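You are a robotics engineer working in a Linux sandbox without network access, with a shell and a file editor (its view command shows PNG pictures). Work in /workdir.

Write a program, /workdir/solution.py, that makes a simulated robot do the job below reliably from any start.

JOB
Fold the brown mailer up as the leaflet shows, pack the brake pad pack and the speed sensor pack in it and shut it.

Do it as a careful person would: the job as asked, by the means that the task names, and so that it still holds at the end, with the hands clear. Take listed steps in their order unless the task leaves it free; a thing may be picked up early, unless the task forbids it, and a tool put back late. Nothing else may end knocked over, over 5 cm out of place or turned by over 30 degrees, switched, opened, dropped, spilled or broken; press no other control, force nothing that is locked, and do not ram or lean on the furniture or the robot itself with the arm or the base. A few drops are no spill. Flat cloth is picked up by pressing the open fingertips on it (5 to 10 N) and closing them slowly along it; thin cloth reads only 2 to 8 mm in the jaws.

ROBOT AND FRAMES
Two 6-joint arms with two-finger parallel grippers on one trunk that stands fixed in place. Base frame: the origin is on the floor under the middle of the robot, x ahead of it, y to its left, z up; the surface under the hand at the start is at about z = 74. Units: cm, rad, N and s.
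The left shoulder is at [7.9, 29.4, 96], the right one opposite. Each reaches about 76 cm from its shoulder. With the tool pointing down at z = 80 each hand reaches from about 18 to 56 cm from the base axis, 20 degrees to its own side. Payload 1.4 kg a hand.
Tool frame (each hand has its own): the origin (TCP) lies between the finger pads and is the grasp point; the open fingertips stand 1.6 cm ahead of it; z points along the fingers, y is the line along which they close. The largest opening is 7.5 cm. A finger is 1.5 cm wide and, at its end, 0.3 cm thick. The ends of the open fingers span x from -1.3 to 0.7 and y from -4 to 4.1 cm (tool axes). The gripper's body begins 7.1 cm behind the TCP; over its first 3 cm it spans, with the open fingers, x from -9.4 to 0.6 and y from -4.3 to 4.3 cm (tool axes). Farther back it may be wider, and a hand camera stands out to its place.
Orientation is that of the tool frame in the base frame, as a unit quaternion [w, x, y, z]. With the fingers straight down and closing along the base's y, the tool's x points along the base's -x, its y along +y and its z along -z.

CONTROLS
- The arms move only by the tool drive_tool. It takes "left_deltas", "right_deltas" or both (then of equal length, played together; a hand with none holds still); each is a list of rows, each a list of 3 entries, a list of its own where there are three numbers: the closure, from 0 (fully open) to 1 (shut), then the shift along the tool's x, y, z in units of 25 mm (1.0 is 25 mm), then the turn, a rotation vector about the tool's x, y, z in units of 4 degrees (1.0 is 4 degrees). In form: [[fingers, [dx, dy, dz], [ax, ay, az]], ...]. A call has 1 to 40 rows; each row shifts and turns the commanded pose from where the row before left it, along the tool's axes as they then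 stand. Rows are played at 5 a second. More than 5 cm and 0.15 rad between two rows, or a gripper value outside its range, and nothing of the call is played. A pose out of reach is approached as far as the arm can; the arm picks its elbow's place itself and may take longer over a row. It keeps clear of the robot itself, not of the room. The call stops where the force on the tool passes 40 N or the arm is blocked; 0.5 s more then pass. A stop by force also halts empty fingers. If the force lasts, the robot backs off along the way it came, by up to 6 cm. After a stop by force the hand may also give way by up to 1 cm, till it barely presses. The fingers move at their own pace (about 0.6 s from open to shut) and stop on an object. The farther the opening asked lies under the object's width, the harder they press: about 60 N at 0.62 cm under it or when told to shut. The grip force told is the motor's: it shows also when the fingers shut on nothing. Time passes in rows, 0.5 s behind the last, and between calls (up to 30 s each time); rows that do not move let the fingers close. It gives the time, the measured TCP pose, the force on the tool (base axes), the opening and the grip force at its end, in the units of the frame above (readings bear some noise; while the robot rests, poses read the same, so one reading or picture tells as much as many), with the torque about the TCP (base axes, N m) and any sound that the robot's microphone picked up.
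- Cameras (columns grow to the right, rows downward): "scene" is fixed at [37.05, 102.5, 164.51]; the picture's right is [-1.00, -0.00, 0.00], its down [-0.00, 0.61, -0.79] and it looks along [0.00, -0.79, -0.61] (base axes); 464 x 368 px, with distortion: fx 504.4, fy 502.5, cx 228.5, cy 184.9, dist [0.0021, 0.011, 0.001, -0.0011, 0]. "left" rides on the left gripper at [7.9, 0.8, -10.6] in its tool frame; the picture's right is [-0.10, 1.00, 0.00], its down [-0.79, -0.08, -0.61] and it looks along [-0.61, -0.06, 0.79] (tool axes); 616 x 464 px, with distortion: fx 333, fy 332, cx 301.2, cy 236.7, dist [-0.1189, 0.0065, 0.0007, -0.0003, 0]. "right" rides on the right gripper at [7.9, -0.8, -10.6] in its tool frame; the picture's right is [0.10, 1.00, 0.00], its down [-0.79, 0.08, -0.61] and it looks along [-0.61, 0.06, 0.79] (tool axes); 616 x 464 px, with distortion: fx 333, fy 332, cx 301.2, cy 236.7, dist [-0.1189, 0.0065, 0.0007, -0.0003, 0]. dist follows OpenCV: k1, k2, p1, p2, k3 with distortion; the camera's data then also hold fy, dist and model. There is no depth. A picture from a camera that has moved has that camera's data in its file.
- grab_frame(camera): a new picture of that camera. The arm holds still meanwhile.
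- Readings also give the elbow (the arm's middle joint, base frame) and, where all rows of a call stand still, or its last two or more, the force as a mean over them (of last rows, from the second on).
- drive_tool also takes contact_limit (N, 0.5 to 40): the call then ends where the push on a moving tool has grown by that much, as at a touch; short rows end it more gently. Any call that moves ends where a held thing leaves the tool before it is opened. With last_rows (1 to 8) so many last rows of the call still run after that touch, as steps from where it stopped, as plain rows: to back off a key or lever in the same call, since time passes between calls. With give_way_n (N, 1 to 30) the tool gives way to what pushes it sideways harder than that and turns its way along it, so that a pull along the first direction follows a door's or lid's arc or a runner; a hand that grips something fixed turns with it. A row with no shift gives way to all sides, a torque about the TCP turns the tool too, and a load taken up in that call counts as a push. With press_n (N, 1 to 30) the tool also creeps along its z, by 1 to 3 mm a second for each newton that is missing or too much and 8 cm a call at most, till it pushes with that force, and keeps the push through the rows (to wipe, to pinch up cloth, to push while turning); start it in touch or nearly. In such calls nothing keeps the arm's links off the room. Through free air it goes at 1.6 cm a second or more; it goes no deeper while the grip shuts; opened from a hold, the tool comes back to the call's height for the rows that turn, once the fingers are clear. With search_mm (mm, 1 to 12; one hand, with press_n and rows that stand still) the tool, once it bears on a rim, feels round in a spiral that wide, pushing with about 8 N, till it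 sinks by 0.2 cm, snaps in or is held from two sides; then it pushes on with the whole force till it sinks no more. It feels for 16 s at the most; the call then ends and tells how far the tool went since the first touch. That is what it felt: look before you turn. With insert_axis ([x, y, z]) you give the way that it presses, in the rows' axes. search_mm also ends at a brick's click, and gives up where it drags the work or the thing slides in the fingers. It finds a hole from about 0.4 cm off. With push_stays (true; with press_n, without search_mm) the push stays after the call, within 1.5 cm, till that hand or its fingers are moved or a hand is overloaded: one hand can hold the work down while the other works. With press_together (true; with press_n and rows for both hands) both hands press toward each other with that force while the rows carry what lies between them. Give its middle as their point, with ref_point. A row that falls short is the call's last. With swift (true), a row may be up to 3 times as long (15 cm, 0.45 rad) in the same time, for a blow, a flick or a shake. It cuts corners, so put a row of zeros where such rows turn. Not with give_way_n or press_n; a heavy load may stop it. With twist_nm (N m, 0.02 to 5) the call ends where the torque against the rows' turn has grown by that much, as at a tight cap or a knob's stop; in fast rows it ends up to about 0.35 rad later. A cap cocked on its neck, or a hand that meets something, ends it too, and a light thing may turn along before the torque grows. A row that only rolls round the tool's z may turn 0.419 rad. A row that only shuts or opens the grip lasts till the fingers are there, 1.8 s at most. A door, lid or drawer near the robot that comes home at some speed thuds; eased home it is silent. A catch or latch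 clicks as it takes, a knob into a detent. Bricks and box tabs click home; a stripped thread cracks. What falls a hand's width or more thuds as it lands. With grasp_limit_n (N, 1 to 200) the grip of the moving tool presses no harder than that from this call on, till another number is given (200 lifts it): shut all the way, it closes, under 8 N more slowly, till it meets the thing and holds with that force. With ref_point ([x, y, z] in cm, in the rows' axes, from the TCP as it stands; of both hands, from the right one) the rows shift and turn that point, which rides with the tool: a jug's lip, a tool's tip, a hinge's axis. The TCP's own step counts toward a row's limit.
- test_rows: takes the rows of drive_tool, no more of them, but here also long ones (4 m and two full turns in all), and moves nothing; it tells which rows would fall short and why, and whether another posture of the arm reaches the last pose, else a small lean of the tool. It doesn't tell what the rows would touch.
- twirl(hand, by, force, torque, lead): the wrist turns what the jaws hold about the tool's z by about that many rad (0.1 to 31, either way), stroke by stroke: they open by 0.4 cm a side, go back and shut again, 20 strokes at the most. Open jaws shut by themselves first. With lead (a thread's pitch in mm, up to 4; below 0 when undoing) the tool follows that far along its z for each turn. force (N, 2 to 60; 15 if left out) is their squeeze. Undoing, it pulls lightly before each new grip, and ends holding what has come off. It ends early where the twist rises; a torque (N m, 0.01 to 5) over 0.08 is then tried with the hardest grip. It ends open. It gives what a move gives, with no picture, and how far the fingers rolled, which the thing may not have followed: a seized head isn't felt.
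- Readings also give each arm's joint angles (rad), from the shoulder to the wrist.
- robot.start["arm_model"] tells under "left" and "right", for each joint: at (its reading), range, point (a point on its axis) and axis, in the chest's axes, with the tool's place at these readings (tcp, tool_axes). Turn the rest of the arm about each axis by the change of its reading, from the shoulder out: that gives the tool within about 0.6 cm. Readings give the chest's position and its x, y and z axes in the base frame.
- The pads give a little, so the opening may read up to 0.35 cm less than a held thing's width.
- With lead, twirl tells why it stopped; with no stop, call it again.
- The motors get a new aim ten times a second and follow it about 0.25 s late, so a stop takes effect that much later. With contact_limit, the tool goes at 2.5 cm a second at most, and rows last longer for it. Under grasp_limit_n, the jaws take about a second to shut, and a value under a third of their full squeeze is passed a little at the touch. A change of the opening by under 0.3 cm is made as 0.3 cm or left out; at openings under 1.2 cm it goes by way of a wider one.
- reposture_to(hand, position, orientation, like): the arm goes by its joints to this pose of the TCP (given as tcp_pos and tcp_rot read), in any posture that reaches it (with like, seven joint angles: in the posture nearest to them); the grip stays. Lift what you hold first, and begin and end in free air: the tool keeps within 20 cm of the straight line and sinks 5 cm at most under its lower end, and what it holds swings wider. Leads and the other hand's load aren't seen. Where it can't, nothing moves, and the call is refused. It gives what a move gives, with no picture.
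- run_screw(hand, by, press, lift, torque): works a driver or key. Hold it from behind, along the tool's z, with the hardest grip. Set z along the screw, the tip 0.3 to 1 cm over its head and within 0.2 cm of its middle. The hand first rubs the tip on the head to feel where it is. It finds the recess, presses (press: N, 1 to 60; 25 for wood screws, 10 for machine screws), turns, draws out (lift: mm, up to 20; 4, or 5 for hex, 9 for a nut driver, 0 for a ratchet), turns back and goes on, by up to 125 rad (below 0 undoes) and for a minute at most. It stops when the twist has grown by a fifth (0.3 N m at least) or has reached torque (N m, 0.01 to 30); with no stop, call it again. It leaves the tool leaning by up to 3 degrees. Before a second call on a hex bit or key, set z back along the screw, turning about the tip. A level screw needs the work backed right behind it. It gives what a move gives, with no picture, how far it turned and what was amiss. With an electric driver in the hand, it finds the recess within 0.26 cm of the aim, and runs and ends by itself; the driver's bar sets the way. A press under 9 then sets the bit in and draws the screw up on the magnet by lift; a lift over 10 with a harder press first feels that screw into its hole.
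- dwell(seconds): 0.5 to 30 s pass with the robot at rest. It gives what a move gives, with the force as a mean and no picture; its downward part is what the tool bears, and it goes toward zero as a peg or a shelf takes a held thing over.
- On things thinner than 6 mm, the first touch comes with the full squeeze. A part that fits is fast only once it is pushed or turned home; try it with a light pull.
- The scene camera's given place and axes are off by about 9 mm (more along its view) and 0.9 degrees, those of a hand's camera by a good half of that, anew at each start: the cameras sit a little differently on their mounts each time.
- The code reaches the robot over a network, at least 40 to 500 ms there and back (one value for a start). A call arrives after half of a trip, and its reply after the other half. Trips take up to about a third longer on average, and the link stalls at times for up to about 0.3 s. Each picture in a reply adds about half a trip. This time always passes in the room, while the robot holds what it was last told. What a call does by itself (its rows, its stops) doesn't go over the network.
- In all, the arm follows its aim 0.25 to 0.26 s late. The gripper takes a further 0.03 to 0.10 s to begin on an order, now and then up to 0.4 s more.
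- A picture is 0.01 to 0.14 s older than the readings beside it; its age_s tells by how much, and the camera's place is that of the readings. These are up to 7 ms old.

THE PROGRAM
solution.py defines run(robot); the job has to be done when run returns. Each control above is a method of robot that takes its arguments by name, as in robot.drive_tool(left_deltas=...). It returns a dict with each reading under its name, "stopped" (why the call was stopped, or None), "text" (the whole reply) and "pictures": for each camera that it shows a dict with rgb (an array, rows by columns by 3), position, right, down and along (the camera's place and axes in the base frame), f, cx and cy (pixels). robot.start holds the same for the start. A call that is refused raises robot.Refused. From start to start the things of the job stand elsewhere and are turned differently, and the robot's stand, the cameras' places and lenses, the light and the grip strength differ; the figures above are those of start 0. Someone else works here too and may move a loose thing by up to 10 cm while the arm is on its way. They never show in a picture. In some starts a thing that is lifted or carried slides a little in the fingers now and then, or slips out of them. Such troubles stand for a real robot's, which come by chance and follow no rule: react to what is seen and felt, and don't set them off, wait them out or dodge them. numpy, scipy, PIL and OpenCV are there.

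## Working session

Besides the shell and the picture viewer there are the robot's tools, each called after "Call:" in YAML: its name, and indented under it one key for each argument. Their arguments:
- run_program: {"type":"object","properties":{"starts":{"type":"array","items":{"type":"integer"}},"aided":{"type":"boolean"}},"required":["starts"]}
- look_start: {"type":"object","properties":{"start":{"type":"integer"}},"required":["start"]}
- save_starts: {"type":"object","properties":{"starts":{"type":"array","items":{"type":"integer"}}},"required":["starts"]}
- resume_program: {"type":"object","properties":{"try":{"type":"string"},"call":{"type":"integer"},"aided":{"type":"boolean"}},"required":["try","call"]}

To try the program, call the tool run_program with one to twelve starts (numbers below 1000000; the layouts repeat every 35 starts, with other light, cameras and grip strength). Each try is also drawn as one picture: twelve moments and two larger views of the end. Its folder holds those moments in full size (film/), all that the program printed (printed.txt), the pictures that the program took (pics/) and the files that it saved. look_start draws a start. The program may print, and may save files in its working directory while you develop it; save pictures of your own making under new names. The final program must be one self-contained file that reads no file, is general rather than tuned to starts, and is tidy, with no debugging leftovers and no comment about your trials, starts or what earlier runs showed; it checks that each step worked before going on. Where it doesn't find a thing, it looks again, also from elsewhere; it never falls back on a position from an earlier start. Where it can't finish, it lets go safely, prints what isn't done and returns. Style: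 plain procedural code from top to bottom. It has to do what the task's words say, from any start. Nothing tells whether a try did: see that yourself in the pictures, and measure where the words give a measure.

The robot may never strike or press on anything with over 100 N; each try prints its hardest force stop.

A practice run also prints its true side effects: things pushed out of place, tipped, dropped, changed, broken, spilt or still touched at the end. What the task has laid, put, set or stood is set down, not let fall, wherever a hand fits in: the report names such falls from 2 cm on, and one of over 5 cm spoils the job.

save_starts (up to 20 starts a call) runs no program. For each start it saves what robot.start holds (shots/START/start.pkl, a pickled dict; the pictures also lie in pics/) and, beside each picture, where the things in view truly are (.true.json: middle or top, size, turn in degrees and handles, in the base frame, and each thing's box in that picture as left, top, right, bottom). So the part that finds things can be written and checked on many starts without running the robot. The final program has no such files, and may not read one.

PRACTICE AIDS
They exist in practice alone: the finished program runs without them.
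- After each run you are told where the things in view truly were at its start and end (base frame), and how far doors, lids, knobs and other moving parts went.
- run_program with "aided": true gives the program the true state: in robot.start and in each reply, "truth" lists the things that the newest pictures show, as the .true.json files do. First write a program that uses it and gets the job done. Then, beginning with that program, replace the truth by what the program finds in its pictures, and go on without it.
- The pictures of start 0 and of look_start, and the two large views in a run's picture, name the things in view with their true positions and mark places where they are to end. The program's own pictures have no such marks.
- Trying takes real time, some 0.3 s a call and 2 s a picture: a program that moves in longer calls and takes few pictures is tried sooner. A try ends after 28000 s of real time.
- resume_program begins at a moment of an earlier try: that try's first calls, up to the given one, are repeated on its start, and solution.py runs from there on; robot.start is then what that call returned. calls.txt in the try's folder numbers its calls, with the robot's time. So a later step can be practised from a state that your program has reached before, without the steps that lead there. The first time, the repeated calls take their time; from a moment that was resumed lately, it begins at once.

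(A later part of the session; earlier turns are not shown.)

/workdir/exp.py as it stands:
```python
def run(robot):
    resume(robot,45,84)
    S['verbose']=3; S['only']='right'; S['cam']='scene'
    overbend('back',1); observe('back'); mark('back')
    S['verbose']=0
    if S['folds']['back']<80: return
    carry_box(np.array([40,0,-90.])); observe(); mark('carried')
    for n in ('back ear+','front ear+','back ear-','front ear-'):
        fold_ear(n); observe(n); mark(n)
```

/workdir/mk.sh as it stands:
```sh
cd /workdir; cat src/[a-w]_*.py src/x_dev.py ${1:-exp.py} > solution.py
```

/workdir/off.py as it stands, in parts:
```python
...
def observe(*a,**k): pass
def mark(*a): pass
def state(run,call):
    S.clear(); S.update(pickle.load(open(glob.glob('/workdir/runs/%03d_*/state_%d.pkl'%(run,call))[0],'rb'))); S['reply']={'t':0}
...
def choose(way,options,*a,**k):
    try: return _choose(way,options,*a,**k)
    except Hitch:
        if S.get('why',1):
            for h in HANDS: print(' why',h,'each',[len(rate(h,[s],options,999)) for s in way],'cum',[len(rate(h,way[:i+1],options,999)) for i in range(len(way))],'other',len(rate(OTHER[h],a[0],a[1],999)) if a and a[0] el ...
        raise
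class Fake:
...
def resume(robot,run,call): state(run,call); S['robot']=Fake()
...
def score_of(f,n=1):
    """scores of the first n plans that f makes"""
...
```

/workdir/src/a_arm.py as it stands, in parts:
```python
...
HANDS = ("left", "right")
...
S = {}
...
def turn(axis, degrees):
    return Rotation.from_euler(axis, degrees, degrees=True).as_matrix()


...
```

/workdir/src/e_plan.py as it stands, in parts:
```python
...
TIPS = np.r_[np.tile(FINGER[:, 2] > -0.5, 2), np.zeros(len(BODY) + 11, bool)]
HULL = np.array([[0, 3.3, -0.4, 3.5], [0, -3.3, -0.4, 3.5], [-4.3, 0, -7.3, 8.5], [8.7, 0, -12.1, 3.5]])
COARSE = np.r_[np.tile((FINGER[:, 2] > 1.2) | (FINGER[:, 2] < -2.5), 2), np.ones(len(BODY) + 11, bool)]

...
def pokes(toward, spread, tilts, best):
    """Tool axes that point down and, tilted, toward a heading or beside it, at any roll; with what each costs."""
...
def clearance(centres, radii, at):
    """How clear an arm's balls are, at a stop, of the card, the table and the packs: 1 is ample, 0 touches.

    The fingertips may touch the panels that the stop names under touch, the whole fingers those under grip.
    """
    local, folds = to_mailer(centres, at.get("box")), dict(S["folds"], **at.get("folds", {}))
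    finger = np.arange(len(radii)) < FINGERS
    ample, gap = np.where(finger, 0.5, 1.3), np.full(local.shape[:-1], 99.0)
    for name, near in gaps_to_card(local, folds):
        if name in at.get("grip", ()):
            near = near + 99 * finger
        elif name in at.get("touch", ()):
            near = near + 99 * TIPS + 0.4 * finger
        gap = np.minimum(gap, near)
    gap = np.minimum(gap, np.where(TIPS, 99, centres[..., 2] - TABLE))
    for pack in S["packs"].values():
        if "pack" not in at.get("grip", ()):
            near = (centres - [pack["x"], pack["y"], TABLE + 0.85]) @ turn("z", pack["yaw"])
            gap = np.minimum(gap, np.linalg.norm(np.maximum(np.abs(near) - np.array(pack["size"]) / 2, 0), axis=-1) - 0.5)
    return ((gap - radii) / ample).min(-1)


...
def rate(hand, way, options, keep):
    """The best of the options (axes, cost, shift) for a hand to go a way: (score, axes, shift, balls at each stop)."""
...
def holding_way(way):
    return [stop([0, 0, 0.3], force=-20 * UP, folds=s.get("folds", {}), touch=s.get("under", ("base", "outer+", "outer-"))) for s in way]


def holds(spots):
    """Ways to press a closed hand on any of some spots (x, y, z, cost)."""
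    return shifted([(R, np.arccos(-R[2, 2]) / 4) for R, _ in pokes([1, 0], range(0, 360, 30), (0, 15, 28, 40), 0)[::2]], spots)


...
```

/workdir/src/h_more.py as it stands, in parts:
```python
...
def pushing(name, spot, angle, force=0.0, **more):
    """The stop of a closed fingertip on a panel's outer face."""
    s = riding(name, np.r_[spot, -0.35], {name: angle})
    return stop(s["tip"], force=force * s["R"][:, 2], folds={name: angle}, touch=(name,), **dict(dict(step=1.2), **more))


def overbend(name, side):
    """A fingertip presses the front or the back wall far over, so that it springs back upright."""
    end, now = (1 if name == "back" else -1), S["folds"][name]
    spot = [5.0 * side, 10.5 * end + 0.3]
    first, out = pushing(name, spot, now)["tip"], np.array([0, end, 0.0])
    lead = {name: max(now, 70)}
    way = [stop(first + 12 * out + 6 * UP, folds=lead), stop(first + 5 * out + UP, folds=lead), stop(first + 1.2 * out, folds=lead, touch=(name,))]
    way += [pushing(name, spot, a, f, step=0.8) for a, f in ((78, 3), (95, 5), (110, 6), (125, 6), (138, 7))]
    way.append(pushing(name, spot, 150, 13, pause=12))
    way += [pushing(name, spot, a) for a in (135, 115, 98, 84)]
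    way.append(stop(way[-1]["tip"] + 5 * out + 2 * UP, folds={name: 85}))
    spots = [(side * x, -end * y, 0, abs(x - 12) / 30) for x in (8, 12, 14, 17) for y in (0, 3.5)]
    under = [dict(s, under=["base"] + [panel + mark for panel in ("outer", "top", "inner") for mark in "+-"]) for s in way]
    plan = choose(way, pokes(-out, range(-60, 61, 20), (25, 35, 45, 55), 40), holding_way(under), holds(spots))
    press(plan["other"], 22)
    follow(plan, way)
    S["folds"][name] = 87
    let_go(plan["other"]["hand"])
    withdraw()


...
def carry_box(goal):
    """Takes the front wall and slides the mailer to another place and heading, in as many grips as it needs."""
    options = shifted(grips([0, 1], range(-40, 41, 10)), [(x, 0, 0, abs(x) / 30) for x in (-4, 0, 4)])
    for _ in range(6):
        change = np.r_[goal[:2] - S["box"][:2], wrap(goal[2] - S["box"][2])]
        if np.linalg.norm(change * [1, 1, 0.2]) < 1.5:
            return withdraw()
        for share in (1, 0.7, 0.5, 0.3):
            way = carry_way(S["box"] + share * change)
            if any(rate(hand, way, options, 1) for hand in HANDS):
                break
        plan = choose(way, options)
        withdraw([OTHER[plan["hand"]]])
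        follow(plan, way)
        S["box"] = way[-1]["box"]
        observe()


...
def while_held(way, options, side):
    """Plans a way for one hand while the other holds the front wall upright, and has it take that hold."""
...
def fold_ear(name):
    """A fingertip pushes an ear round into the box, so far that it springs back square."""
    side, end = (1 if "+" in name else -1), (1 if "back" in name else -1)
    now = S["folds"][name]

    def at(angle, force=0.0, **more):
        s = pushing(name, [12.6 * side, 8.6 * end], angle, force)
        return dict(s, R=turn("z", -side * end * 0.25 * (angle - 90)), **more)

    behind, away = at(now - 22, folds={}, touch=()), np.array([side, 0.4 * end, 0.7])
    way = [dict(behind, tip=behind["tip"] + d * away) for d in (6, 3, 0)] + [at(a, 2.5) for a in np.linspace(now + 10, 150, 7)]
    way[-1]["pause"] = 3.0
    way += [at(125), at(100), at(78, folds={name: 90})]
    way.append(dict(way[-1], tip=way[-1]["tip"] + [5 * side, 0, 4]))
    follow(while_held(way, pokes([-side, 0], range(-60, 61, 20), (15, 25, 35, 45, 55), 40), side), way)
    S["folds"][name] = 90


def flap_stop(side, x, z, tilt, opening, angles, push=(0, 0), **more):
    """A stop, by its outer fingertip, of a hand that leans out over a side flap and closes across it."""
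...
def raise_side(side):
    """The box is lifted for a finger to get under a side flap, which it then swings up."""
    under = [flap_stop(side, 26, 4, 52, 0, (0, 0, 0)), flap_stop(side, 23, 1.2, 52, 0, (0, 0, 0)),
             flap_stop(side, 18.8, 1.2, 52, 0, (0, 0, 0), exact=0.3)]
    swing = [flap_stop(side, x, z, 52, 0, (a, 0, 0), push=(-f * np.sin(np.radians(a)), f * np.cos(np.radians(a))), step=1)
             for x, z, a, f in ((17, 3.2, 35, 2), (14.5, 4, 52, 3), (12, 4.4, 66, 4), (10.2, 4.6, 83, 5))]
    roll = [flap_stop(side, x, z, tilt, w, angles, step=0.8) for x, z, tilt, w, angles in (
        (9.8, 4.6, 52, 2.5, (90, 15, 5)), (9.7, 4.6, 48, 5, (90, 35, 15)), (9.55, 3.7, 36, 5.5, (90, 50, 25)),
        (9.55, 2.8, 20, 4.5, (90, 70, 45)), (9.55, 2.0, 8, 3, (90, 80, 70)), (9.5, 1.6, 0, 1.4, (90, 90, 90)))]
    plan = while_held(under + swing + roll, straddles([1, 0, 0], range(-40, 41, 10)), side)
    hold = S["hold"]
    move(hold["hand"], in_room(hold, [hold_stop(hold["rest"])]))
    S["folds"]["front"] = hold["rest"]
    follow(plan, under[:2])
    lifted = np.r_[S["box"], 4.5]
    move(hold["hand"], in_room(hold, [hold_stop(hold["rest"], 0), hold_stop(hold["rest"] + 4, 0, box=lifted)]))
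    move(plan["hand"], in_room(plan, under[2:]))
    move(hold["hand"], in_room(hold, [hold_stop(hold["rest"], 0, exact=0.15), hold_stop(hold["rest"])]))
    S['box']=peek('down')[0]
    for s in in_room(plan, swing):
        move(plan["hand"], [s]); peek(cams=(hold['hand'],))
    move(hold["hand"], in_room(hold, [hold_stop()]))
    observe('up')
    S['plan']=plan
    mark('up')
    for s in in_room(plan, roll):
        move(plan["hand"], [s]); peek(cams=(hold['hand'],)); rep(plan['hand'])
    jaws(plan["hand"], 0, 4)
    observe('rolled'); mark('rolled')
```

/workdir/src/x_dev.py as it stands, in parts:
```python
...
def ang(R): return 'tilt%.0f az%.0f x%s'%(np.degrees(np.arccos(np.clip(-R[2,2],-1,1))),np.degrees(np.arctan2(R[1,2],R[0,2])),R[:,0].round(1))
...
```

```bash
cd /workdir; cat src/c_calib.py src/x_dev.py off.py mos.py; cat last.sh
```

```text
# ---------------------------------------------------------------- the flat blank as a gauge for the arms

# Half of the blank's outline, in the mailer's frame: x along the front wall, y toward the lid.
OUTLINE = [(1.0, -11.37), (9, -11.37), (9, -11.2), (11.6, -11.05), (14.1, -9.65), (14.1, -6.1), (15.1, -5.8), (15.12, -5.42),
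           (21.3, -5.1), (21.3, -4), (21.3, -3), (21.3, -2), (21.3, 2), (21.3, 3), (21.3, 4), (21.3, 5.1), (15.12, 5.42),
           (15.1, 5.8), (14.1, 6.1), (14.1, 9.65), (11.6, 11.05), (9, 11.2), (9.2, 11.9), (10.2, 12.55), (11.3, 13.7),
           (12.3, 15.05), (13, 16.3), (13, 20.05), (8.2, 21.7), (7.75, 22.43), (7.75, 25.2), (7.4, 26.4), (6.6, 27.25),
           (5.6, 27.5), (0, 27.5)]


def outline_points():
    points, normals = [], []
    for side in (1, -1):
        corners = np.array(OUTLINE) * [side, 1]
        for a, b in zip(corners[:-1], corners[1:]):
            length, along = np.linalg.norm(b - a), unit(b - a)
            if length > 1.4:
                for t in np.linspace(0.4, length - 0.4, int(length / 0.5)):
                    points.append(np.r_[a + along * t, 0.3])
                    normals.append(side * np.array([along[1], -along[0], 0]))
    return np.array(points), np.array(normals)


def box_frame(box):
    """The mailer's origin and axes from its x, y, heading and, where it is lifted, its height."""
    return np.array([box[0], box[1], TABLE + sum(box[3:])]), turn("z", box[2])


def camera_over_blank(view, box, reach):
    """The camera's pose in the flat blank's frame, from the outline in its picture, with its weight; or None."""
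    origin, B = box_frame(box)
    p0, R0 = B.T @ (view["p"] - origin), B.T @ view["R"]
    image = np.log(cv2.GaussianBlur(view["rgb"].astype(np.float32), (0, 0), 0.7) + 8)
    light, warmth = image.mean(2), image[..., 0] - image[..., 2]
    dark = np.percentile(light, 80) - 0.9
    points, normals = outline_points()
    x, prior = np.zeros(6), np.diag(np.r_[[1 / 2.0 ** 2] * 3, [1 / 0.07 ** 2] * 3])

    def seen(x, where):
        return project(dict(view, p=p0 + x[:3], R=spin(x[3:]) @ R0), where)

    for span in [s for s in (40, 25, 14, 8, 5, 4, 4) if s <= reach]:
        uv = seen(x, points)
        along = seen(x, points + 0.05 * np.cross([0, 0, 1], normals)) - uv
        across = np.c_[along[:, 1], -along[:, 0]] / (np.linalg.norm(along, axis=1)[:, None] + 1e-9)
        across *= np.sign(((seen(x, points + 0.05 * normals) - uv) * across).sum(1))[:, None]
        steps = np.arange(-span - 1.5, span + 1.6, 0.5)
        grid = uv[:, None] + steps[None, :, None] * across[:, None]
        warm, bright = sample(warmth, grid), sample(light, grid)
        drop = np.nan_to_num(warm[:, :-6] - warm[:, 6:]) * (bright[:, 6:] > dark)
        good = drop.max(1) > 0.18
        if good.sum() < 25:
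            return None
        weight = np.maximum(drop - 0.6 * drop.max(1)[:, None], 0)
        weight *= np.abs(np.arange(drop.shape[1]) - drop.argmax(1)[:, None]) < 6
        found = (uv + ((weight * steps[3:-3]).sum(1) / (weight.sum(1) + 1e-9))[:, None] * across)[good]
        edge = points.copy()
        edge[((p0 + x[:3] - points) * normals).sum(1) > 0, 2] = 0.1

        def misses(x):
            return ((seen(x, edge[good]) - found) * across[good]).sum(1)

        for _ in range(3):
            miss, scale = misses(x), max(span / 6, 0.6)
            J = np.stack([(misses(x + 1e-4 * e) - miss) / 1e-4 for e in np.eye(6)], 1)
            w = 1 / (scale ** 2 + miss ** 2) / 4
            information = J.T @ (J * w[:, None]) + prior
            x = x - np.linalg.solve(information, J.T @ (w * miss) + prior @ x)
    fitting = (np.abs(misses(x)) < 1.2).sum()
    if fitting < max(45, 0.6 * good.sum()):
        return None
    return {"p": p0 + x[:3], "R": spin(x[3:]) @ R0, "spread": np.linalg.inv(information), "count": fitting}


FINGER_ENDS = np.array([[0.45, -3.9, TIP], [0.45, 3.9, TIP]])


def finger_ends(hand, views):
    """Where the open fingers end in the hand's pictures, in which only they stay dark throughout."""
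    gray = np.percentile([v["rgb"].mean(2) for v in views], 70, axis=0).astype(np.float32)
    at, axes = mount(hand, ERROR_MEAN)
    ends = []
    for u, v in project(dict(views[0], p=at, R=axes), FINGER_ENDS).astype(int):
        patch = cv2.resize(gray[v - 55:v + 75, u - 55:u + 55], None, fx=4, fy=4)
        ground, finger = np.percentile(patch, [70, 4])
        mask = cv2.morphologyEx((patch < finger + 0.45 * (ground - finger)).astype(np.uint8), cv2.MORPH_OPEN, np.ones((9, 9)))
        _, labels, stats, _ = cv2.connectedComponentsWithStats(mask)
        rows, columns = np.nonzero(labels == 1 + stats[1:, 4].argmax())
        ends.append([u - 55.5 + (columns[rows < rows.min() + 10].mean() + 0.5) / 4, v - 55.5 + rows.min() / 4])
    return np.array(ends)


def calibrate(sights, ends, box):
    """Fits both arms' errors and the blank's pose to the camera poses seen; gives the pose."""
    size = len(ERROR_MEAN)
    for view, seen in sights:
        hand = view["camera"]
        p, R = forward(hand, view["q"])
        J = jacobian(hand, view["q"])
        J[:3] += np.cross(J[3:].T, R @ mount(hand, ERROR_MEAN)[0]).T
        J = np.kron(np.eye(2), turn("z", -box[2])) @ J
        noise = J @ np.diag((0.0008 + 0.6 * BACKLASH) ** 2) @ J.T + np.diag([0.03 ** 2] * 3 + [0.001 ** 2] * 3)
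        seen["weight"] = np.linalg.inv(np.linalg.cholesky(seen["spread"] + noise))

    def misses(x):
        origin, B = box_frame(x[:3])
        errors = dict(zip(HANDS, x[3:].reshape(2, size)))
        out = [(errors[hand] - ERROR_MEAN) / ERROR_SPREAD for hand in HANDS]
        for view, seen in sights:
            p, R = camera_pose(view, errors[view["camera"]])
            out.append(seen["weight"] @ np.r_[B.T @ (p - origin) - seen["p"], cv2.Rodrigues(B.T @ R @ seen["R"].T)[0].ravel()])
        for hand, (view, uv) in ends.items():
            at, axes = mount(hand, errors[hand])
            out.append((project(dict(view, p=at, R=axes), FINGER_ENDS) - uv).ravel() / 0.5)
        return np.concatenate(out)

    start = np.r_[box, S["left"]["errors"], S["right"]["errors"]]
    fit = least_squares(misses, start, x_scale=np.r_[1, 1, 1, ERROR_SPREAD, ERROR_SPREAD], loss="soft_l1", f_scale=2.5, max_nfev=12)
    for hand, errors in zip(HANDS, fit.x[3:].reshape(2, size)):
        S[hand]["errors"] = errors
    S["fit"] = fit
    return fit.x[:3]


import pickle, time
np.set_printoptions(precision=2, suppress=True, linewidth=200)
NAMES={'front wall':'front','back wall':'back','lid':'lid','tuck flap':'tuck'}
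for w,m in (('right','+'),('left','-')):
    NAMES.update({w+' front ear':'front ear'+m,w+' back ear':'back ear'+m,w+' lid wing':'wing'+m,w+' outer wall':'outer'+m,w+' wall top':'top'+m,w+' inner wall':'inner'+m})
def say(*a): print('t%.0f'%S['reply']['t'],*a)
def dev_reply(reply):
    if reply['stopped'] or 'out of reach' in reply['text']:
        say('STOP',(reply['stopped'] or '')[:250],[l[-110:] for l in reply['text'].split('\n') if 'reach' in l])
    for l in reply['text'].split('\n'):
        if any(w in l for w in ('sound','heard','click','thud','microphone')): say('SOUND',l[:150])
def ang(R): return 'tilt%.0f az%.0f x%s'%(np.degrees(np.arccos(np.clip(-R[2,2],-1,1))),np.degrees(np.arctan2(R[1,2],R[0,2])),R[:,0].round(1))
def dev_plan(p):
    o=p.get('other')
    if 'reply' in S: say('plan',p['hand'],'%.2f'%p['score'],ang(p['axes']),'| other %s %s'%(o['shift'],ang(o['axes'])) if o else '')
def dev_travel(hand,n,m):
    if m<0: say('travel',hand,n,'%.2f'%m)
def read_truth(r):
    return {t['name'].replace('brown mailer ','').replace('brown mailer','base'):t for t in r.get('truth',[])}
def truth(tag='', cam='scene', adopt=False):
    T=read_truth(S['robot'].grab_frame(camera=cam))
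    f={NAMES[n]:t['now'] for n,t in T.items() if n in NAMES}
    b=T.get('base')
    say('  TRUTH',tag,(b['centre'],b['yaw'],b['tilt']) if b else None,' '.join('%s=%.1f'%(n,a) for n,a in sorted(f.items()) if abs(a)>.6))
    if adopt:
        S['folds'].update(f)
        if b: S['box']=np.r_[b['centre'][:2],b['yaw']]
        for n,t in T.items():
            if n.endswith('pack'): S['packs'][n]=dict(x=t['centre'][0],y=t['centre'][1],yaw=t['yaw'],size=t['size'])
    return T
def rep(h,tag=''):
    o,B=box_frame(S['box']); a=S[h]
    say(tag,h[0],'tip',to_mailer(pose_of(h)[0]),'pull',((a['aim']-a['q'])*1e3).round().astype(int),'F',B.T@S['reply'][h+'_wrist_force'],'op',a['opening'])
def load(n):
    S['box'],e=pickle.load(open('/workdir/cal%d.pkl'%n,'rb'))
    for h in HANDS: S[h]['errors']=e[h]
def dev_stop(h,goal):
    if S.get('verbose') and S.get('only',h)==h:
        rep(h,'%s'%to_mailer(goal['tip']))
        if S['verbose']>2 and (goal.get('touch') or goal.get('grip')): peek(cams=(S.get('cam',h),))
class Counted:
    def __init__(s,robot,n=0): s.r=robot; s.n=n; s.start=robot.start; s.Refused=robot.Refused
    def __getattr__(s,name):
        def call(**k):
            s.n+=1
            return getattr(s.r,name)(**k)
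        return call
def mark(tag):
    say('MARK',tag,'call',S['robot'].n)
    pickle.dump({k:v for k,v in S.items() if k not in('robot','reply','fit')},open('state_%d.pkl'%S['robot'].n,'wb'))
def resume(robot,run,call):
    import glob
    S.clear(); S.update(pickle.load(open(glob.glob('/workdir/runs/%03d_*/state_%d.pkl'%(run,call))[0],'rb')))
    S['robot']=Counted(robot,call); S['reply']=dict(robot.start)
def begin(robot):
    n=0 if read_truth(robot.start)['base']['centre'][0]>40 else 10
    set_up(Counted(robot)); load(n); b=S['box']; truth(adopt=True); S['box']=b
CENTRES={'base':(0,0),'lid':(0,16.94),'tuck':(0,24.97),'back':(0,8.55),'front':(0,-8.5)}
for s_,m in ((1,'+'),(-1,'-')): CENTRES.update({n+m:(s_*x,y) for n,(x,y) in {'wing':(10.31,17.04),'front ear':(11.47,-8.42),'back ear':(11.47,8.45),'outer':(12.22,0),'top':(15.46,0),'inner':(18.57,0)}.items()})
def true_state(T,folds,box):
    folds=dict(folds); known={NAMES[n]:t['now'] for n,t in T.items() if n in NAMES}; folds.update(known)
    pts={NAMES.get(n,n):np.array(t['centre']) for n,t in T.items() if n in NAMES or n=='base'}
    free=[n for n in folds if n not in known]; x0=np.array([folds[n] for n in free])
    def res(x):
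        o,B=box_frame(x[:3]); pl=folded(dict(folds,**dict(zip(free,x[3:]))))
        return np.concatenate([o+B@(pl[n][0]@np.r_[CENTRES[n],MID]+pl[n][1])-p for n,p in pts.items()]+[(x[3:]-x0)*.002])
    r=least_squares(res,np.r_[box,x0]); folds.update(zip(free,r.x[3:]))
    if abs(folds['base'])<.8: folds['base']=0.
    return r.x[:3],folds,np.abs(r.fun).max()
def show(folds): return ' '.join('%s=%.0f'%(n.replace('front ear','fe').replace('back ear','be'),a) for n,a in folds.items() if abs(a)>1.5)
def peek(tag='',cams=('scene',),quiet=False):
    T={}
    for c in cams: T.update(read_truth(S['robot'].grab_frame(camera=c)))
    box,folds,e=true_state(T,S['folds'],S['box'])
    if not quiet: say('  TRUE',tag,box,'e%.2f'%e,show({n+'?'*(n!='base' and n not in [NAMES.get(k) for k in T]):a for n,a in folds.items()}))
    return box,folds
def observe(tag='',cams=('scene','left','right'),quiet=False):
    S['box'],S['folds']=peek(tag,cams,quiet)
import glob
exec(compile(''.join(open(f).read() for f in sorted(glob.glob('/workdir/src/[a-w]_*.py'))+['/workdir/src/x_dev.py']),'all','exec'))
def play(aims,**o):
    for h,s in aims.items():
        a=S[h]; a['aim'],a['asked']=s[-1]; a['opening']=a['asked']; a['q']=S[h].get('last',a['aim']); a['lag']=np.zeros(6)
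    S['reply']['t']+=.2*max(len(s) for s in aims.values())+.7
    return True
_af=against_friction
def against_friction(hand,route):
    S[hand]['last']=route[-1][0]; return _af(hand,route)
def settle(*a,**k): pass
def wait(s): pass
def peek(*a,**k): pass
def observe(*a,**k): pass
def mark(*a): pass
def state(run,call):
    S.clear(); S.update(pickle.load(open(glob.glob('/workdir/runs/%03d_*/state_%d.pkl'%(run,call))[0],'rb'))); S['reply']={'t':0}
_choose=choose
def choose(way,options,*a,**k):
    try: return _choose(way,options,*a,**k)
    except Hitch:
        if S.get('why',1):
            for h in HANDS: print(' why',h,'each',[len(rate(h,[s],options,999)) for s in way],'cum',[len(rate(h,way[:i+1],options,999)) for i in range(len(way))],'other',len(rate(OTHER[h],a[0],a[1],999)) if a and a[0] else '')
        raise
class Fake:
    n=0; start={'t':0}
    def grab_frame(s,**k): return {}
def resume(robot,run,call): state(run,call); S['robot']=Fake()
def peek(*a,**k): return S['box'],S['folds']
def rep(*a,**k): pass
class Planned(Exception): pass
def score_of(f,n=1):
    """scores of the first n plans that f makes"""
    global dev_plan
    import copy
    got=[]; old=dev_plan; keep=copy.deepcopy({k:v for k,v in S.items() if k!='robot'}); S['why']=0
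    def dev_plan(p):
        got.append(p)
        if len(got)>=n: raise Planned
    try: f()
    except (Planned,Hitch): pass
    dev_plan=old; S.pop('hold',None); S.update(keep)
    return got
if __name__=='__main__':
    exec(open('exp.py').read()); t0=time.time(); run(Fake()); print('dry ok %.1fs cpu'%(time.time()-t0))
import sys,glob
from PIL import Image,ImageDraw
# usage: mos.py cols width files...
cols=int(sys.argv[1]); w=int(sys.argv[2]); fs=sys.argv[3:]
h=int(w*464/616)
M=Image.new('RGB',(cols*w,h*((len(fs)+cols-1)//cols)))
for i,f in enumerate(fs):
    im=Image.open(f).convert('RGB')
    if 'left.png' in f or 'right.png' in f: im=im.rotate(180)
    im=im.resize((w,h),Image.LANCZOS); ImageDraw.Draw(im).text((3,3),f.split('/')[-1],fill=(255,255,0))
    M.paste(im,((i%cols)*w,(i//cols)*h))
M.save('/workdir/v/a.png')
ls -d /workdir/runs/* | tail -1
```

```bash
cd /workdir; cat runs/046*/printed.txt | tail -60; ls runs/046*/pics | tail -30
```

```text
t189 plan right 0.56 tilt45 az-90 x[ 1.  0. -0.] | other [17.  -3.5  0. ] tilt15 az150 x[0.  1.  0.1]
t207 [ 5.   13.64  5.37] r tip [ 4.8  13.54  5.2 ] pull [  7  12 -18 -14 -15 -10] F [2.6  5.98 4.2 ] op 0.0
t208 [5.   9.84 4.37] r tip [5.11 9.64 4.52] pull [  2  26 -18 -24 -17 -11] F [1.62 5.28 5.6 ] op 0.0
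t208   TRUE  [ 42.62   1.4  149.14] e0.08 front=88 back=60 fe+=-12 fe-?=-12
t210 [5.   7.21 5.08] r tip [4.61 6.21 6.08] pull [  9  20 -25   0 -13 -17] F [2.11 7.78 3.7 ] op 0.0
t210   TRUE  [ 42.64   1.41 149.22] e0.09 front=88 back=80 fe+=-12 fe-?=-12
t211 [5.   5.7  5.32] r tip [4.35 4.11 6.84] pull [ 11  19 -25   7 -19 -19] F [3.24 8.23 3.7 ] op 0.0
t211   TRUE  [ 42.63   1.41 149.17] e0.09 front=88 back=99 fe+=-12 fe-?=-12
t213 [5.   4.36 5.16] r tip [4.4  2.97 6.24] pull [ 10  20 -25  13 -21   5] F [2.5  8.48 4.1 ] op 0.0
t213   TRUE  [ 42.63   1.41 149.13] e0.09 front=88 back=109 fe+=-12 fe-?=-12
t214 [5.   3.11 4.66] r tip [4.44 1.94 5.59] pull [  9  32 -20  28 -26 -10] F [2.02 8.31 4.7 ] op 0.0
t214   TRUE  [ 42.63   1.41 149.11] e0.09 front=88 back=121 fe+=-12 fe-?=-12
t216 [5.   2.16 3.97] r tip [4.42 1.51 4.36] pull [ 14  36 -13  36  -6  14] F [2.54 8.04 6.3 ] op 0.0
t216   TRUE  [ 42.62   1.4  149.04] e0.10 front=88 back=131 fe+=-12 fe-?=-12
t230 [5.   1.44 3.16] r tip [4.37 1.05 3.09] pull [ 19  57  -1  77 -53   6] F [ 0.39  7.34 10.3 ] op 0.0
t230   TRUE  [ 42.66   1.44 149.32] e0.09 front=88 back=144 fe+=-12 be+=-17 fe-?=-12 be-=-17
t232 [5.   2.36 4.15] r tip [4.64 2.64 3.98] pull [ -2 -26  13  10  29  11] F [-3.2  -6.34 -5.9 ] op 0.0
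t232   TRUE  [ 42.66   1.43 149.21] e0.10 front=88 back=123 fe+=-12 be+=-6 fe-?=-12 be-=-6
t233 [5.   3.93 5.03] r tip [4.96 4.04 4.98] pull [ -4 -29  11 -24  17  13] F [-1.64 -6.22 -6.9 ] op 0.0
t233   TRUE  [ 42.66   1.44 149.21] e0.10 front=88 back=102 fe+=-12 be+=-5 fe-?=-12 be-=-5
t234 [5.   5.43 5.32] r tip [5.11 5.52 5.21] pull [ -5 -32   9 -18  14  13] F [-2.19 -6.08 -5.3 ] op 0.0
t234   TRUE  [ 42.66   1.44 149.26] e0.10 front=88 back=87 fe+=-12 be+=-5 fe-?=-12 be-=-5
t235 [5.   6.69 5.22] r tip [5.03 6.95 5.11] pull [ -3 -29   5 -20  13  13] F [-2.39 -5.74 -5.9 ] op 0.0
t235   TRUE  [ 42.66   1.44 149.27] e0.10 front=88 back=85 fe+=-12 be+=-5 fe-?=-12 be-=-5
t237 [ 5.   11.69  7.22] r tip [ 4.87 11.59  7.43] pull [ -7 -21  13  24  25  17] F [-2.14 -6.17 -5.  ] op 0.0
t248   TRUE back [ 42.67   1.44 149.33] e0.10 front=88 back=85 fe+=-12 be+=-5 fe-?=-12 be-=-5
t248 MARK back call 123
t248 plan right 0.01 tilt90 az130 x[0.8 0.6 0. ] 
t270   TRUE  [ 39.51  -0.67 269.3 ] e0.08 front=87 back=81 fe+=-12 be+=-5 fe-=-12 be-?=-5
t276   TRUE  [ 39.52  -0.66 269.27] e0.09 front?=86 back?=80 lid?=3 fe+=-12 be+=-5 fe-=-12 be-=-5
t276 MARK carried call 143
t276 plan right 0.71 tilt45 az160 x[-0.6 -0.7  0.4] | other [-6.  0.  0.] tilt90 az70 x[-0.9  0.3  0. ]
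t305   TRUE back ear+ [ 39.05  -0.85 268.02] e0.09 front=88 back=68 fe+=-12 be+=78 fe-=-12 be-=-5
t305 MARK back ear+ call 158
t305 plan right 0.82 tilt25 az160 x[-0.7 -0.7  0.2] | other [-6.  0.  0.] tilt90 az70 x[-0.9  0.3  0. ]
t320   TRUE front ear+ [ 39.06  -0.84 267.97] e0.11 front=88 back=68 lid?=2 fe+=97 be+=78 fe-=-12 be-=-5
t320 MARK front ear+ call 165
t333 plan left 0.31 tilt35 az20 x[ 0.7 -0.7  0.3] | other [6. 0. 0.] tilt90 az110 x[0.9 0.3 0. ]
t361   TRUE back ear- [ 39.06  -1.44 266.01] e0.13 front=89 back=80 fe+=94 be+=78 fe-=-12 be-=78 wing-=41
t361 MARK back ear- call 185
t361 plan left 0.53 tilt45 az0 x[-0.6  0.5 -0.6] | other [6. 0. 0.] tilt90 az110 x[0.9 0.3 0. ]
t381   TRUE front ear- [ 39.03  -1.39 266.4 ] e0.08 front=89 back?=80 fe+=94 be+=78 fe-=98 be-=78 wing-=41
t381 MARK front ear- call 192
187_left.json
187_left.png
188_right.json
188_right.png
190_right.json
190_right.png
193_scene.json
193_scene.png
194_left.json
194_left.png
195_right.json
195_right.png
202_right.json
202_right.png
211_left.json
211_left.png
215_scene.json
215_scene.png
216_left.json
216_left.png
217_right.json
217_right.png
219_left.json
219_left.png
223_scene.json
223_scene.png
224_left.json
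224_left.png
225_right.json
225_right.png
```

```bash
cd /workdir; python3 mos.py 2 616 runs/046*/pics/223_scene.png runs/046*/pics/224_left.png runs/046*/pics/225_right.png start0/pics/000_scene.png; ls v; cat shots/0/pics/*scene*.true.json | head -c 6000
```

```text
a.png
m_scene.png
{"time_s": 0.0, "things": [{"name": "brown mailer", "centre": [40.3, 8.5, 74.1], "size": [18.6, 11.3, 0.3], "yaw": 168.0, "tilt": 0, "foot_top_z": [74.0, 74.3], "box": [178, 217, 260, 258]}, {"name": "brake pad pack", "centre": [36.1, 30.3, 74.8], "size": [7.5, 4.8, 1.7], "yaw": 172.0, "tilt": 0, "foot_top_z": [74.0, 75.7], "box": [219, 291, 256, 316]}, {"name": "brown mailer inside", "top": [40.3, 8.1, 74.3], "size": [14.2, 8.6], "yaw": 168.0}, {"name": "speed sensor pack", "centre": [41.0, -34.0, 74.8], "size": [8.5, 4.5, 1.7], "yaw": -33.0, "tilt": 0, "foot_top_z": [74.0, 75.7], "box": [205, 133, 212, 146]}, {"name": "brown mailer lid", "centre": [36.9, -8.1, 74.1], "moves": "turns", "axis": [-0.98, 0.2, 0.0], "pivot": [38.0, -2.7, 74.1], "now": -0.0, "shut_open": [90.0, 0.0], "box": [200, 179, 266, 211]}, {"name": "brown mailer right lid wing", "centre": [26.8, -6.1, 74.1], "handles": [[24.6, -6.9, 74.1]], "moves": "turns", "axis": [0.2, 0.98, 0.0], "pivot": [28.9, -6.3, 74.1], "now": 0.0, "shut_open": [90.0, 0.0], "box": [259, 187, 281, 211]}, {"name": "brown mailer tuck flap", "centre": [35.3, -16.0, 74.1], "handles": [[35.0, -17.7, 74.1]], "moves": "turns", "axis": [-0.98, 0.2, 0.0], "pivot": [35.8, -13.5, 74.1], "now": -0.0, "shut_open": [90.0, 0.0], "box": [210, 173, 265, 186]}, {"name": "brown mailer back wall", "centre": [38.6, 0.1, 74.1], "moves": "turns", "axis": [-0.98, 0.2, 0.0], "pivot": [39.2, 2.9, 74.1], "now": -0.0, "shut_open": [90.0, 0.0], "box": [191, 203, 262, 226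]}, {"name": "brown mailer right front ear", "centre": [30.8, 19.0, 74.1], "handles": [[28.8, 19.0, 74.1]], "moves": "turns", "axis": [0.2, 0.98, 0.0], "pivot": [33.3, 18.7, 74.1], "now": -0.0, "shut_open": [90.0, 0.0], "box": [247, 258, 272, 276]}, {"name": "brown mailer right back ear", "centre": [27.4, 2.5, 74.1], "handles": [[25.6, 3.3, 74.1]], "moves": "turns", "axis": [0.2, 0.98, 0.0], "pivot": [29.8, 1.8, 74.1], "now": 0.0, "shut_open": [90.0, 0.0], "box": [259, 212, 280, 228]}, {"name": "brown mailer front wall", "centre": [42.1, 16.8, 74.1], "moves": "turns", "axis": [0.98, -0.2, 0.0], "pivot": [41.5, 14.0, 74.1], "now": 0.0, "shut_open": [90.0, 0.0], "box": [173, 247, 252, 275]}, {"name": "brown mailer left lid wing", "centre": [47.0, -10.3, 74.1], "handles": [[48.7, -11.8, 74.1]], "moves": "turns", "axis": [-0.2, -0.98, 0.0], "pivot": [45.0, -9.6, 74.1], "now": 0.0, "shut_open": [90.0, 0.0], "box": [187, 181, 208, 203]}, {"name": "brown mailer right outer wall", "centre": [28.3, 10.9, 74.1], "moves": "turns", "axis": [0.2, 0.98, 0.0], "pivot": [31.2, 10.4, 74.1], "now": -0.0, "shut_open": [90.0, 0.0], "box": [252, 226, 283, 261]}, {"name": "brown mailer right wall top", "centre": [25.2, 11.6, 74.1], "moves": "turns", "axis": [0.2, 0.98, 0.0], "pivot": [25.5, 11.5, 74.1], "now": -0.0, "shut_open": [90.0, 0.0], "box": [277, 229, 284, 260]}, {"name": "brown mailer right inner wall", "centre": [22.1, 12.2, 74.1], "handles": [[20.0, 12.7, 74.1]], "moves": "turns", "axis": [0.2, 0.98, 0.0], "pivot": [24.9, 11.7, 74.1], "now": 0.0, "shut_open": [90.0, 0.0], "box": [280, 230, 307, 263]}, {"name": "brown mailer left back ear", "centre": [49.9, -2.1, 74.1], "handles": [[51.9, -2.1, 74.1]], "moves": "turns", "axis": [-0.2, -0.98, 0.0], "pivot": [47.4, -1.8, 74.1], "now":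 0.0, "shut_open": [90.0, 0.0], "box": [173, 203, 196, 217]}]}
```

View /workdir/v/a.png

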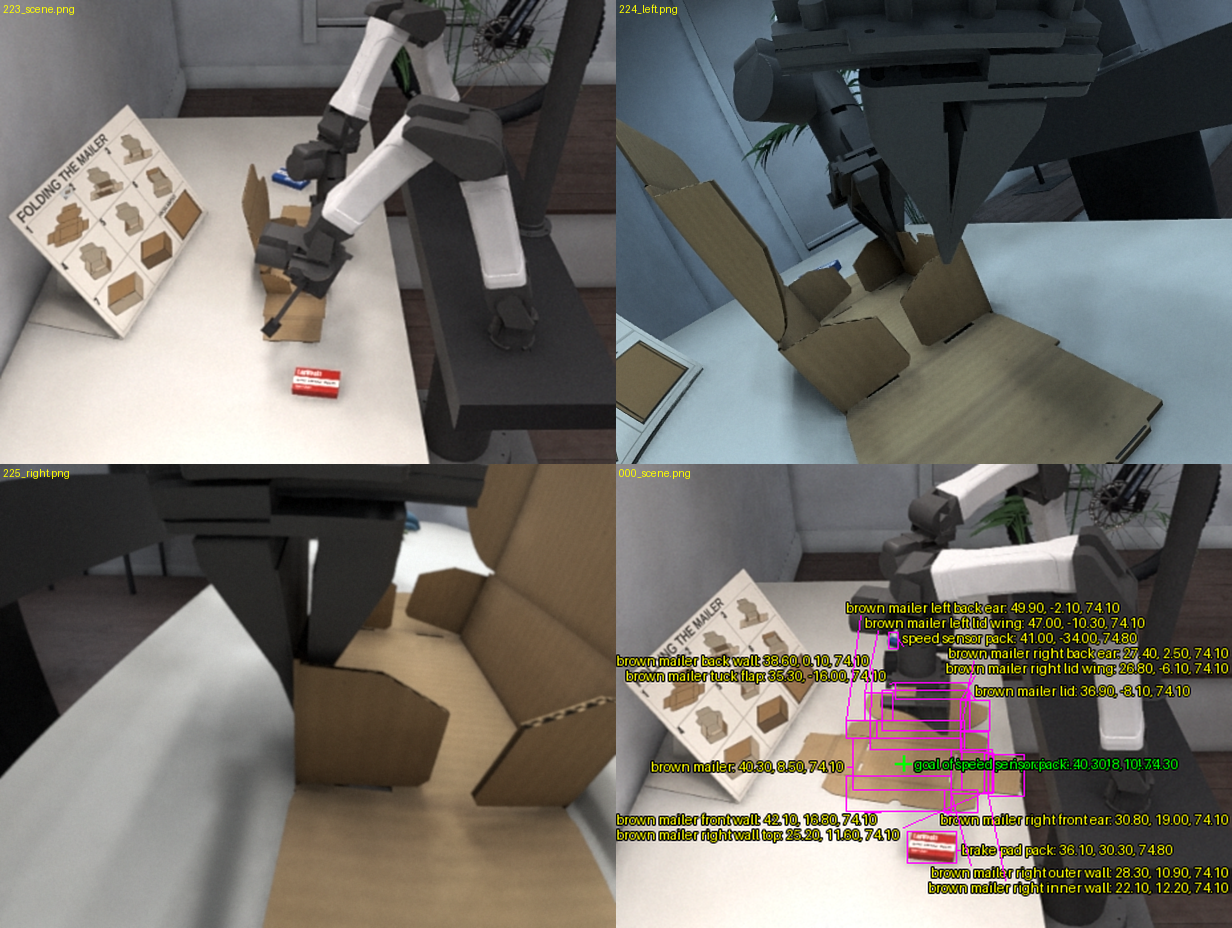

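```bash
cd /workdir; python3 - <<'E'
import re
p='src/e_plan.py'; s=open(p).read()
s=s.replace('''            near = near + 99 * TIPS + 0.4 * finger
''','''            near = near + 99 * TIPS + 0.4 * finger
        elif name in SWAYING:
            near = near - at.get("sway", 0.1) * np.maximum(local[..., 2] - 3, 0)
''')
s=s.replace('''COARSE = ''','''SWAYING = ("lid", "tuck", "wing+", "wing-")
COARSE = ''')
open(p,'w').write(s)
p='src/h_more.py'; s=open(p).read()
s=s.replace('''folds={name: angle}, touch=(name,), **dict(dict(step=1.2), **more))''','''folds={name: angle}, touch=(name,), **dict(dict(step=1.2), **more))''')
s=s.replace('''    plan = choose(way, pokes(-out, range(-60, 61, 20), (25, 35, 45, 55), 40), holding_way(under), holds(spots))''','''    way = [dict(s, sway=0.0) for s in way]
    plan = choose(way, pokes(-out, range(-60, 61, 20), (25, 35, 45, 55), 40), holding_way(under), holds(spots))''')
s=s.replace('''            if any(rate(hand, way, options, 1) for hand in HANDS):''','''            if any(option["score"] > 0.3 for hand in HANDS for option in rate(hand, way, options, 1)):''')
s=s.replace('''        s = pushing(name, [12.6 * side, 8.6 * end], angle, force)
        return dict(s, R=turn("z", -side * end * 0.25 * (angle - 90)), **more)
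''','''        s = pushing(name, [12.9 * side, (S.get('eh',7.3) if end > 0 else 8.6) * end], angle, force)
        return dict(s, R=turn("z", -side * end * (S.get('ef',0.4) if end > 0 else 0.25) * (angle - 90)), **more)
''')
s=s.replace('''np.linspace(now + 10, 150, 7)]''','''np.linspace(now + 10, 155, 7)]''')
a=s.index('    roll = [flap_stop'); b=s.index('    plan = while_held(under + swing + roll')
s=s[:a]+'''    roll = [flap_stop(side, x, z, tilt, w, angles, step=0.8) for x, z, tilt, w, angles in (
        (12, 4.6, 54, 1, (66, 0, 0)), (13.2, 4.85, 56, 5.5, (56, 0, 0)), (12.35, 4.85, 56, 5.5, (63, 0, 0)), (11.2, 4.8, 51, 5.5, (74, 10, 5)),
        (10.2, 4.7, 45, 5.5, (85, 30, 15)), (9.65, 3.7, 36, 5.5, (90, 50, 25)),
        (9.6, 2.8, 20, 4.5, (90, 70, 45)), (9.6, 2.0, 8, 3, (90, 80, 70)), (9.5, 1.6, 0, 1.4, (90, 90, 90)))]
'''+s[b:]
open(p,'w').write(s)
E
cat > t.py <<'E'
from off import *
for ef in (0.25,0.4,0.55,0.7):
  for eh in (7.3,):
    for n in ('back ear+','back ear-'):
        state(46,143); S['robot']=Fake(); S['folds'].update(back=85,lid=0); S['ef']=ef; S['eh']=eh
        print(ef,eh,n,[(p['hand'],round(p['score'],2),ang(p['axes'])) for p in score_of(lambda: fold_ear(n))])
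state(46,123); S['robot']=Fake()
carry_box(np.array([40,0,-90.]))
E
python3 t.py
```

```text
0.25 7.3 back ear+ [('right', np.float64(0.29), 'tilt45 az160 x[-0.6 -0.7  0.4]')]
0.25 7.3 back ear- [('left', np.float64(0.28), 'tilt45 az20 x[ 0.6 -0.7  0.4]')]
0.4 7.3 back ear+ [('right', np.float64(0.62), 'tilt55 az140 x[-0.3 -0.8 -0.4]')]
0.4 7.3 back ear- [('left', np.float64(0.62), 'tilt55 az40 x[ 0.3 -0.8 -0.4]')]
0.55 7.3 back ear+ []
0.55 7.3 back ear- []
0.7 7.3 back ear+ []
0.7 7.3 back ear- []
t0 plan left 1.00 tilt90 az100 x[1.  0.2 0. ] 
t18 plan left 1.00 tilt90 az90 x[-1.  0.  0.] 
```

```bash
cd /workdir; cat > exp.py <<'E'
def run(robot):
    resume(robot,46,123)
    carry_box(np.array([40,0,-90.])); observe(); mark('carried')
    for n in ('back ear+','back ear-','front ear-','front ear+'):
        if n=='back ear+': S['verbose']=3; S['only']='right'; S['cam']='left'
        fold_ear(n); S['verbose']=0; observe(n); mark(n)
    raise_side(1)
E
python3 off.py && sh mk.sh
```

```text
t0 plan left 1.00 tilt90 az100 x[1.  0.2 0. ] 
t18 plan left 1.00 tilt90 az90 x[-1.  0.  0.] 
t40 plan right 0.50 tilt55 az140 x[-0.3 -0.8 -0.4] | other [-6.  0.  0.] tilt90 az70 x[-0.9  0.3  0. ]
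 why left each [94, 76, 29, 46, 57, 63, 60, 55, 46, 28, 45, 57, 65, 167] cum [94, 67, 21, 14, 12, 11, 11, 7, 4, 2, 2, 2, 2, 2] other 0
 why right each [0, 0, 0, 0, 0, 0, 0, 9, 13, 13, 13, 8, 0, 0] cum [0, 0, 0, 0, 0, 0, 0, 0, 0, 0, 0, 0, 0, 0] other 1
t81 plan left 0.50 tilt55 az40 x[ 0.3 -0.8 -0.4] | other [6. 0. 0.] tilt90 az110 x[0.9 0.3 0. ]
t103 plan left 0.43 tilt45 az0 x[-0.6  0.5 -0.6] | other [6. 0. 0.] tilt90 az110 x[0.9 0.3 0. ]
 why left each [8, 24, 51, 44, 40, 25, 21, 15, 4, 9, 5, 15, 21, 0] cum [8, 7, 7, 7, 6, 3, 3, 2, 1, 0, 0, 0, 0, 0] other 0
 why right each [220, 221, 161, 243, 242, 200, 137, 111, 70, 46, 82, 112, 137, 232] cum [220, 209, 122, 120, 113, 99, 59, 41, 25, 15, 15, 15, 15, 15] other 0
t128 plan right 0.45 tilt45 az180 x[ 0.6  0.5 -0.6] | other [-6.  0.  0.] tilt90 az70 x[-0.9  0.3  0. ]
t150 plan right 0.32 tilt30 az90 x[ 0.  -0.9 -0.5] | other [-6.  0.  0.] tilt90 az70 x[-0.9  0.3  0. ]
dry ok 6.0s cpu
```

Call:
resume_program:
  try: "046"
  call: 123
  aided: true

```text
refused: try: one of 035_start0, 036_start0, 037_start0, 038_start0, 039_start0, 040_start0, 041_start0, 042_start0, 043_start0, 044_start0, 045_start0, 046_start0
```

Call:
resume_program:
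  try: "046_start0"
  call: 123
  aided: true

```text
start 0: the program ran to its end; ended at 473 s after 170 calls; force stops 0; side effects: mailer front is still touched; mailer right front ear is still touched; picture: runs/047_start0/film.png
truly, at the start (base frame, cm): brown mailer middle [40.3, 8.5, 74.1], turned 168.0 degrees; brake pad pack middle [36.1, 30.3, 74.8], turned 172.0 degrees; brown mailer inside top [40.3, 8.1, 74.3], turned 168.0 degrees; speed sensor pack middle [41.0, -34.0, 74.8], turned -33.0 degrees; brown mailer lid middle [36.9, -8.1, 74.1], turned to -0.0 degrees (shut 90.0, open 0.0); brown mailer right lid wing middle [26.8, -6.1, 74.1], turned to 0.0 degrees (shut 90.0, open 0.0); brown mailer tuck flap middle [35.3, -16.0, 74.1], turned to -0.0 degrees (shut 90.0, open 0.0); brown mailer back wall middle [38.6, 0.1, 74.1], turned to -0.0 degrees (shut 90.0, open 0.0); brown mailer right front ear middle [30.8, 19.0, 74.1], turned to -0.0 degrees (shut 90.0, open 0.0); brown mailer right back ear middle [27.4, 2.5, 74.1], turned to 0.0 degrees (shut 90.0, open 0.0); brown mailer front wall middle [42.1, 16.8, 74.1], turned to 0.0 degrees (shut 90.0, open 0.0); brown mailer left lid wing middle [47.0, -10.3, 74.1], turned to 0.0 degrees (shut 90.0, open 0.0); brown mailer right outer wall middle [28.3, 10.9, 74.1], turned to -0.0 degrees (shut 90.0, open 0.0); brown mailer right wall top middle [25.2, 11.6, 74.1], turned to -0.0 degrees (shut 90.0, open 0.0); brown mailer right inner wall middle [22.1, 12.2, 74.1], turned to 0.0 degrees (shut 90.0, open 0.0); brown mailer left back ear middle [49.9, -2.1, 74.1], turned to 0.0 degrees (shut 90.0, open 0.0)
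truly, at the end (base frame, cm): brown mailer middle [37.3, 1.2, 74.3], turned -95.0 degrees; brake pad pack middle [36.1, 30.3, 74.8], turned 172.0 degrees; brown mailer inside top [37.7, 1.2, 74.4], turned -95.0 degrees; speed sensor pack middle [41.0, -34.0, 74.8], turned -33.0 degrees; brown mailer right front ear middle [33.2, -7.5, 77.3], turned to 87.6 degrees (shut 90.0, open 0.0); brown mailer left front ear middle [34.7, 10.1, 77.1], turned to 98.2 degrees (shut 90.0, open 0.0); brown mailer right outer wall middle [36.3, -11.0, 74.3], turned to -1.9 degrees (shut 90.0, open 0.0); brown mailer front wall middle [31.5, 1.7, 77.1], turned to 86.9 degrees (shut 90.0, open 0.0); brown mailer right wall top middle [36.0, -14.1, 74.6], turned to 52.2 degrees (shut 90.0, open 0.0); brown mailer right back ear middle [42.7, -10.7, 77.1], turned to 11.4 degrees (shut 90.0, open 0.0); brown mailer right inner wall middle [35.9, -16.0, 77.1], turned to 1.0 degrees (shut 90.0, open 0.0); brown mailer left outer wall middle [38.3, 13.4, 74.2], turned to 0.9 degrees (shut 90.0, open 0.0); brown mailer left back ear middle [42.6, 9.8, 77.7], turned to 90.8 degrees (shut 90.0, open 0.0); brown mailer left wall top middle [38.5, 16.6, 74.2], turned to 0.0 degrees (shut 90.0, open 0.0); brown mailer back wall middle [44.2, 0.7, 76.9], turned to 63.8 degrees (shut 90.0, open 0.0); brown mailer right lid wing middle [47.1, -9.8, 84.6], turned to 0.3 degrees (shut 90.0, open 0.0)
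truly, parts that move: brown mailer lid turns from 90 (shut) to 0 (open) degrees: -0 at the start, -0 to 1.1 on the way, 0.5 at the end; brown mailer right lid wing turns from 90 (shut) to 0 (open) degrees: 0 at the start, 0 to 0.4 on the way, 0.3 at the end; brown mailer tuck flap turns from 90 (shut) to 0 (open) degrees: -0 at the start, -0 to -0 on the way, -0 at the end; brown mailer back wall turns from 90 (shut) to 0 (open) degrees: -0 at the start, -0 to 143.9 on the way, 63.8 at the end; brown mailer right front ear turns from 90 (shut) to 0 (open) degrees: -0 at the start, -12.4 to 172 on the way, 87.6 at the end; brown mailer right back ear turns from 90 (shut) to 0 (open) degrees: 0 at the start, -17.2 to 27.3 on the way, 11.4 at the end; brown mailer front wall turns from 90 (shut) to 0 (open) degrees: 0 at the start, 0 to 88.9 on the way, 86.9 at the end; brown mailer left lid wing turns from 90 (shut) to 0 (open) degrees: 0 at the start, 0 to 0.7 on the way, 0.6 at the end
6.66] e0.14 front=88 back=69 fe+=98 be+=10 outer+=6 top+=33 inner+=13 fe-=98 be-=91
t453   TRUE  [ 37.49   1.29 266.7 ] e0.08 front=88 back=69 fe+=98 be+=11 outer+=6 top+=83 inner+=12 fe-=98 be-=91
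t455   TRUE  [ 37.5    1.28 266.67] e0.07 front=88 back=62 fe+=98 be+=12 outer+=7 top+=110 inner+=12 fe-=98 be-=91
t456   TRUE  [ 37.49   1.27 266.67] e0.07 front=88 back=62 fe+=98 be+=12 top+=59 fe-=98 be-=91
t457   TRUE up [ 37.29   1.22 265.56] e0.26 front=87 back=64 lid?=3 fe+=98 be+=12 top+=57 fe-=98 be-=91
t457 MARK up call 271
t460   TRUE  [ 37.27   1.22 265.47] e0.25 front=87 back=64 lid?=3 fe+=98 be+=12 top+=57 fe-=98 be-=91
t460  r tip [12.05 -0.37  4.97] pull [  2 -30   9   7   3  -1] F [-2.12  4.05 -6.9 ] op 0.99
t461   TRUE  [ 37.27   1.22 265.5 ] e0.27 front=87 back=64 lid?=3 fe+=98 be+=12 outer+=-2 top+=52 fe-=98 be-=91
t461  r tip [11.68 -0.31  7.12] pull [  3 -28   2  10  15 -23] F [-2.06  1.95 -6.9 ] op 5.46
t463   TRUE  [ 37.27   1.22 265.45] e0.26 front=87 back=64 lid?=3 fe+=98 be+=12 outer+=-2 top+=52 fe-=98 be-=91
t463  r tip [11.03 -0.01  7.12] pull [ 14  23 -10 -27 -26 -25] F [ 2.14 -4.25  4.5 ] op 5.46
t464   TRUE  [ 37.27   1.22 265.45] e0.26 front=87 back=64 lid?=3 fe+=98 be+=12 outer+=-2 top+=52 fe-=98 be-=91
t464  r tip [9.43 0.09 7.11] pull [  9 -28 -24  38 -30 -18] F [ 0.84 -0.44 -6.  ] op 5.46
t465   TRUE  [ 37.27   1.22 265.45] e0.27 front=87 back=64 lid?=3 fe+=98 be+=12 outer+=-2 top+=52 fe-=98 be-=91
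t465  r tip [8.12 0.11 6.79] pull [  9 -32 -19  33 -34 -19] F [ 0.03 -0.4  -6.7 ] op 5.46
t467   TRUE  [ 37.25   1.23 265.39] e0.35 front=87 back=64 lid?=3 fe+=98 be+=12 outer+=-2 top+=52 fe-=98 be-=91
t467  r tip [ 7.43 -0.02  5.19] pull [  9  19 -28  40 -29 -20] F [ 4.53 -6.67  3.  ] op 5.46
t468   TRUE  [ 37.24   1.23 265.33] e0.36 front=87 back=64 lid?=3 fe+=98 be+=11 outer+=-2 top+=52 fe-=98 be-=91
t468  r tip [7.48 0.1  3.54] pull [ 13  24 -29  40 -33 -22] F [ 4.25 -6.89  1.8 ] op 4.46
t470   TRUE  [ 37.24   1.23 265.33] e0.35 front=87 back=64 lid?=4 fe+=98 be+=11 outer+=-2 top+=52 fe-=98 be-=91
t470  r tip [8.14 0.01 2.32] pull [  9  30 -27  27 -23 -15] F [ 6.18 -7.24  2.7 ] op 2.98
t471   TRUE  [ 37.23   1.23 265.29] e0.35 front=87 back=64 lid?=3 fe+=92 be+=11 outer+=-2 top+=52 fe-=98 be-=91
t471  r tip [ 8.67 -0.04  1.66] pull [  6  33 -35  40 -26 -15] F [ 5.65 -6.88  1.2 ] op 1.4
t473   TRUE rolled [ 37.26   1.24 265.35] e0.36 front=87 back=64 lid?=3 fe+=88 be+=11 outer+=-2 top+=52 fe-=98 be-=91
t473 MARK rolled call 293
```

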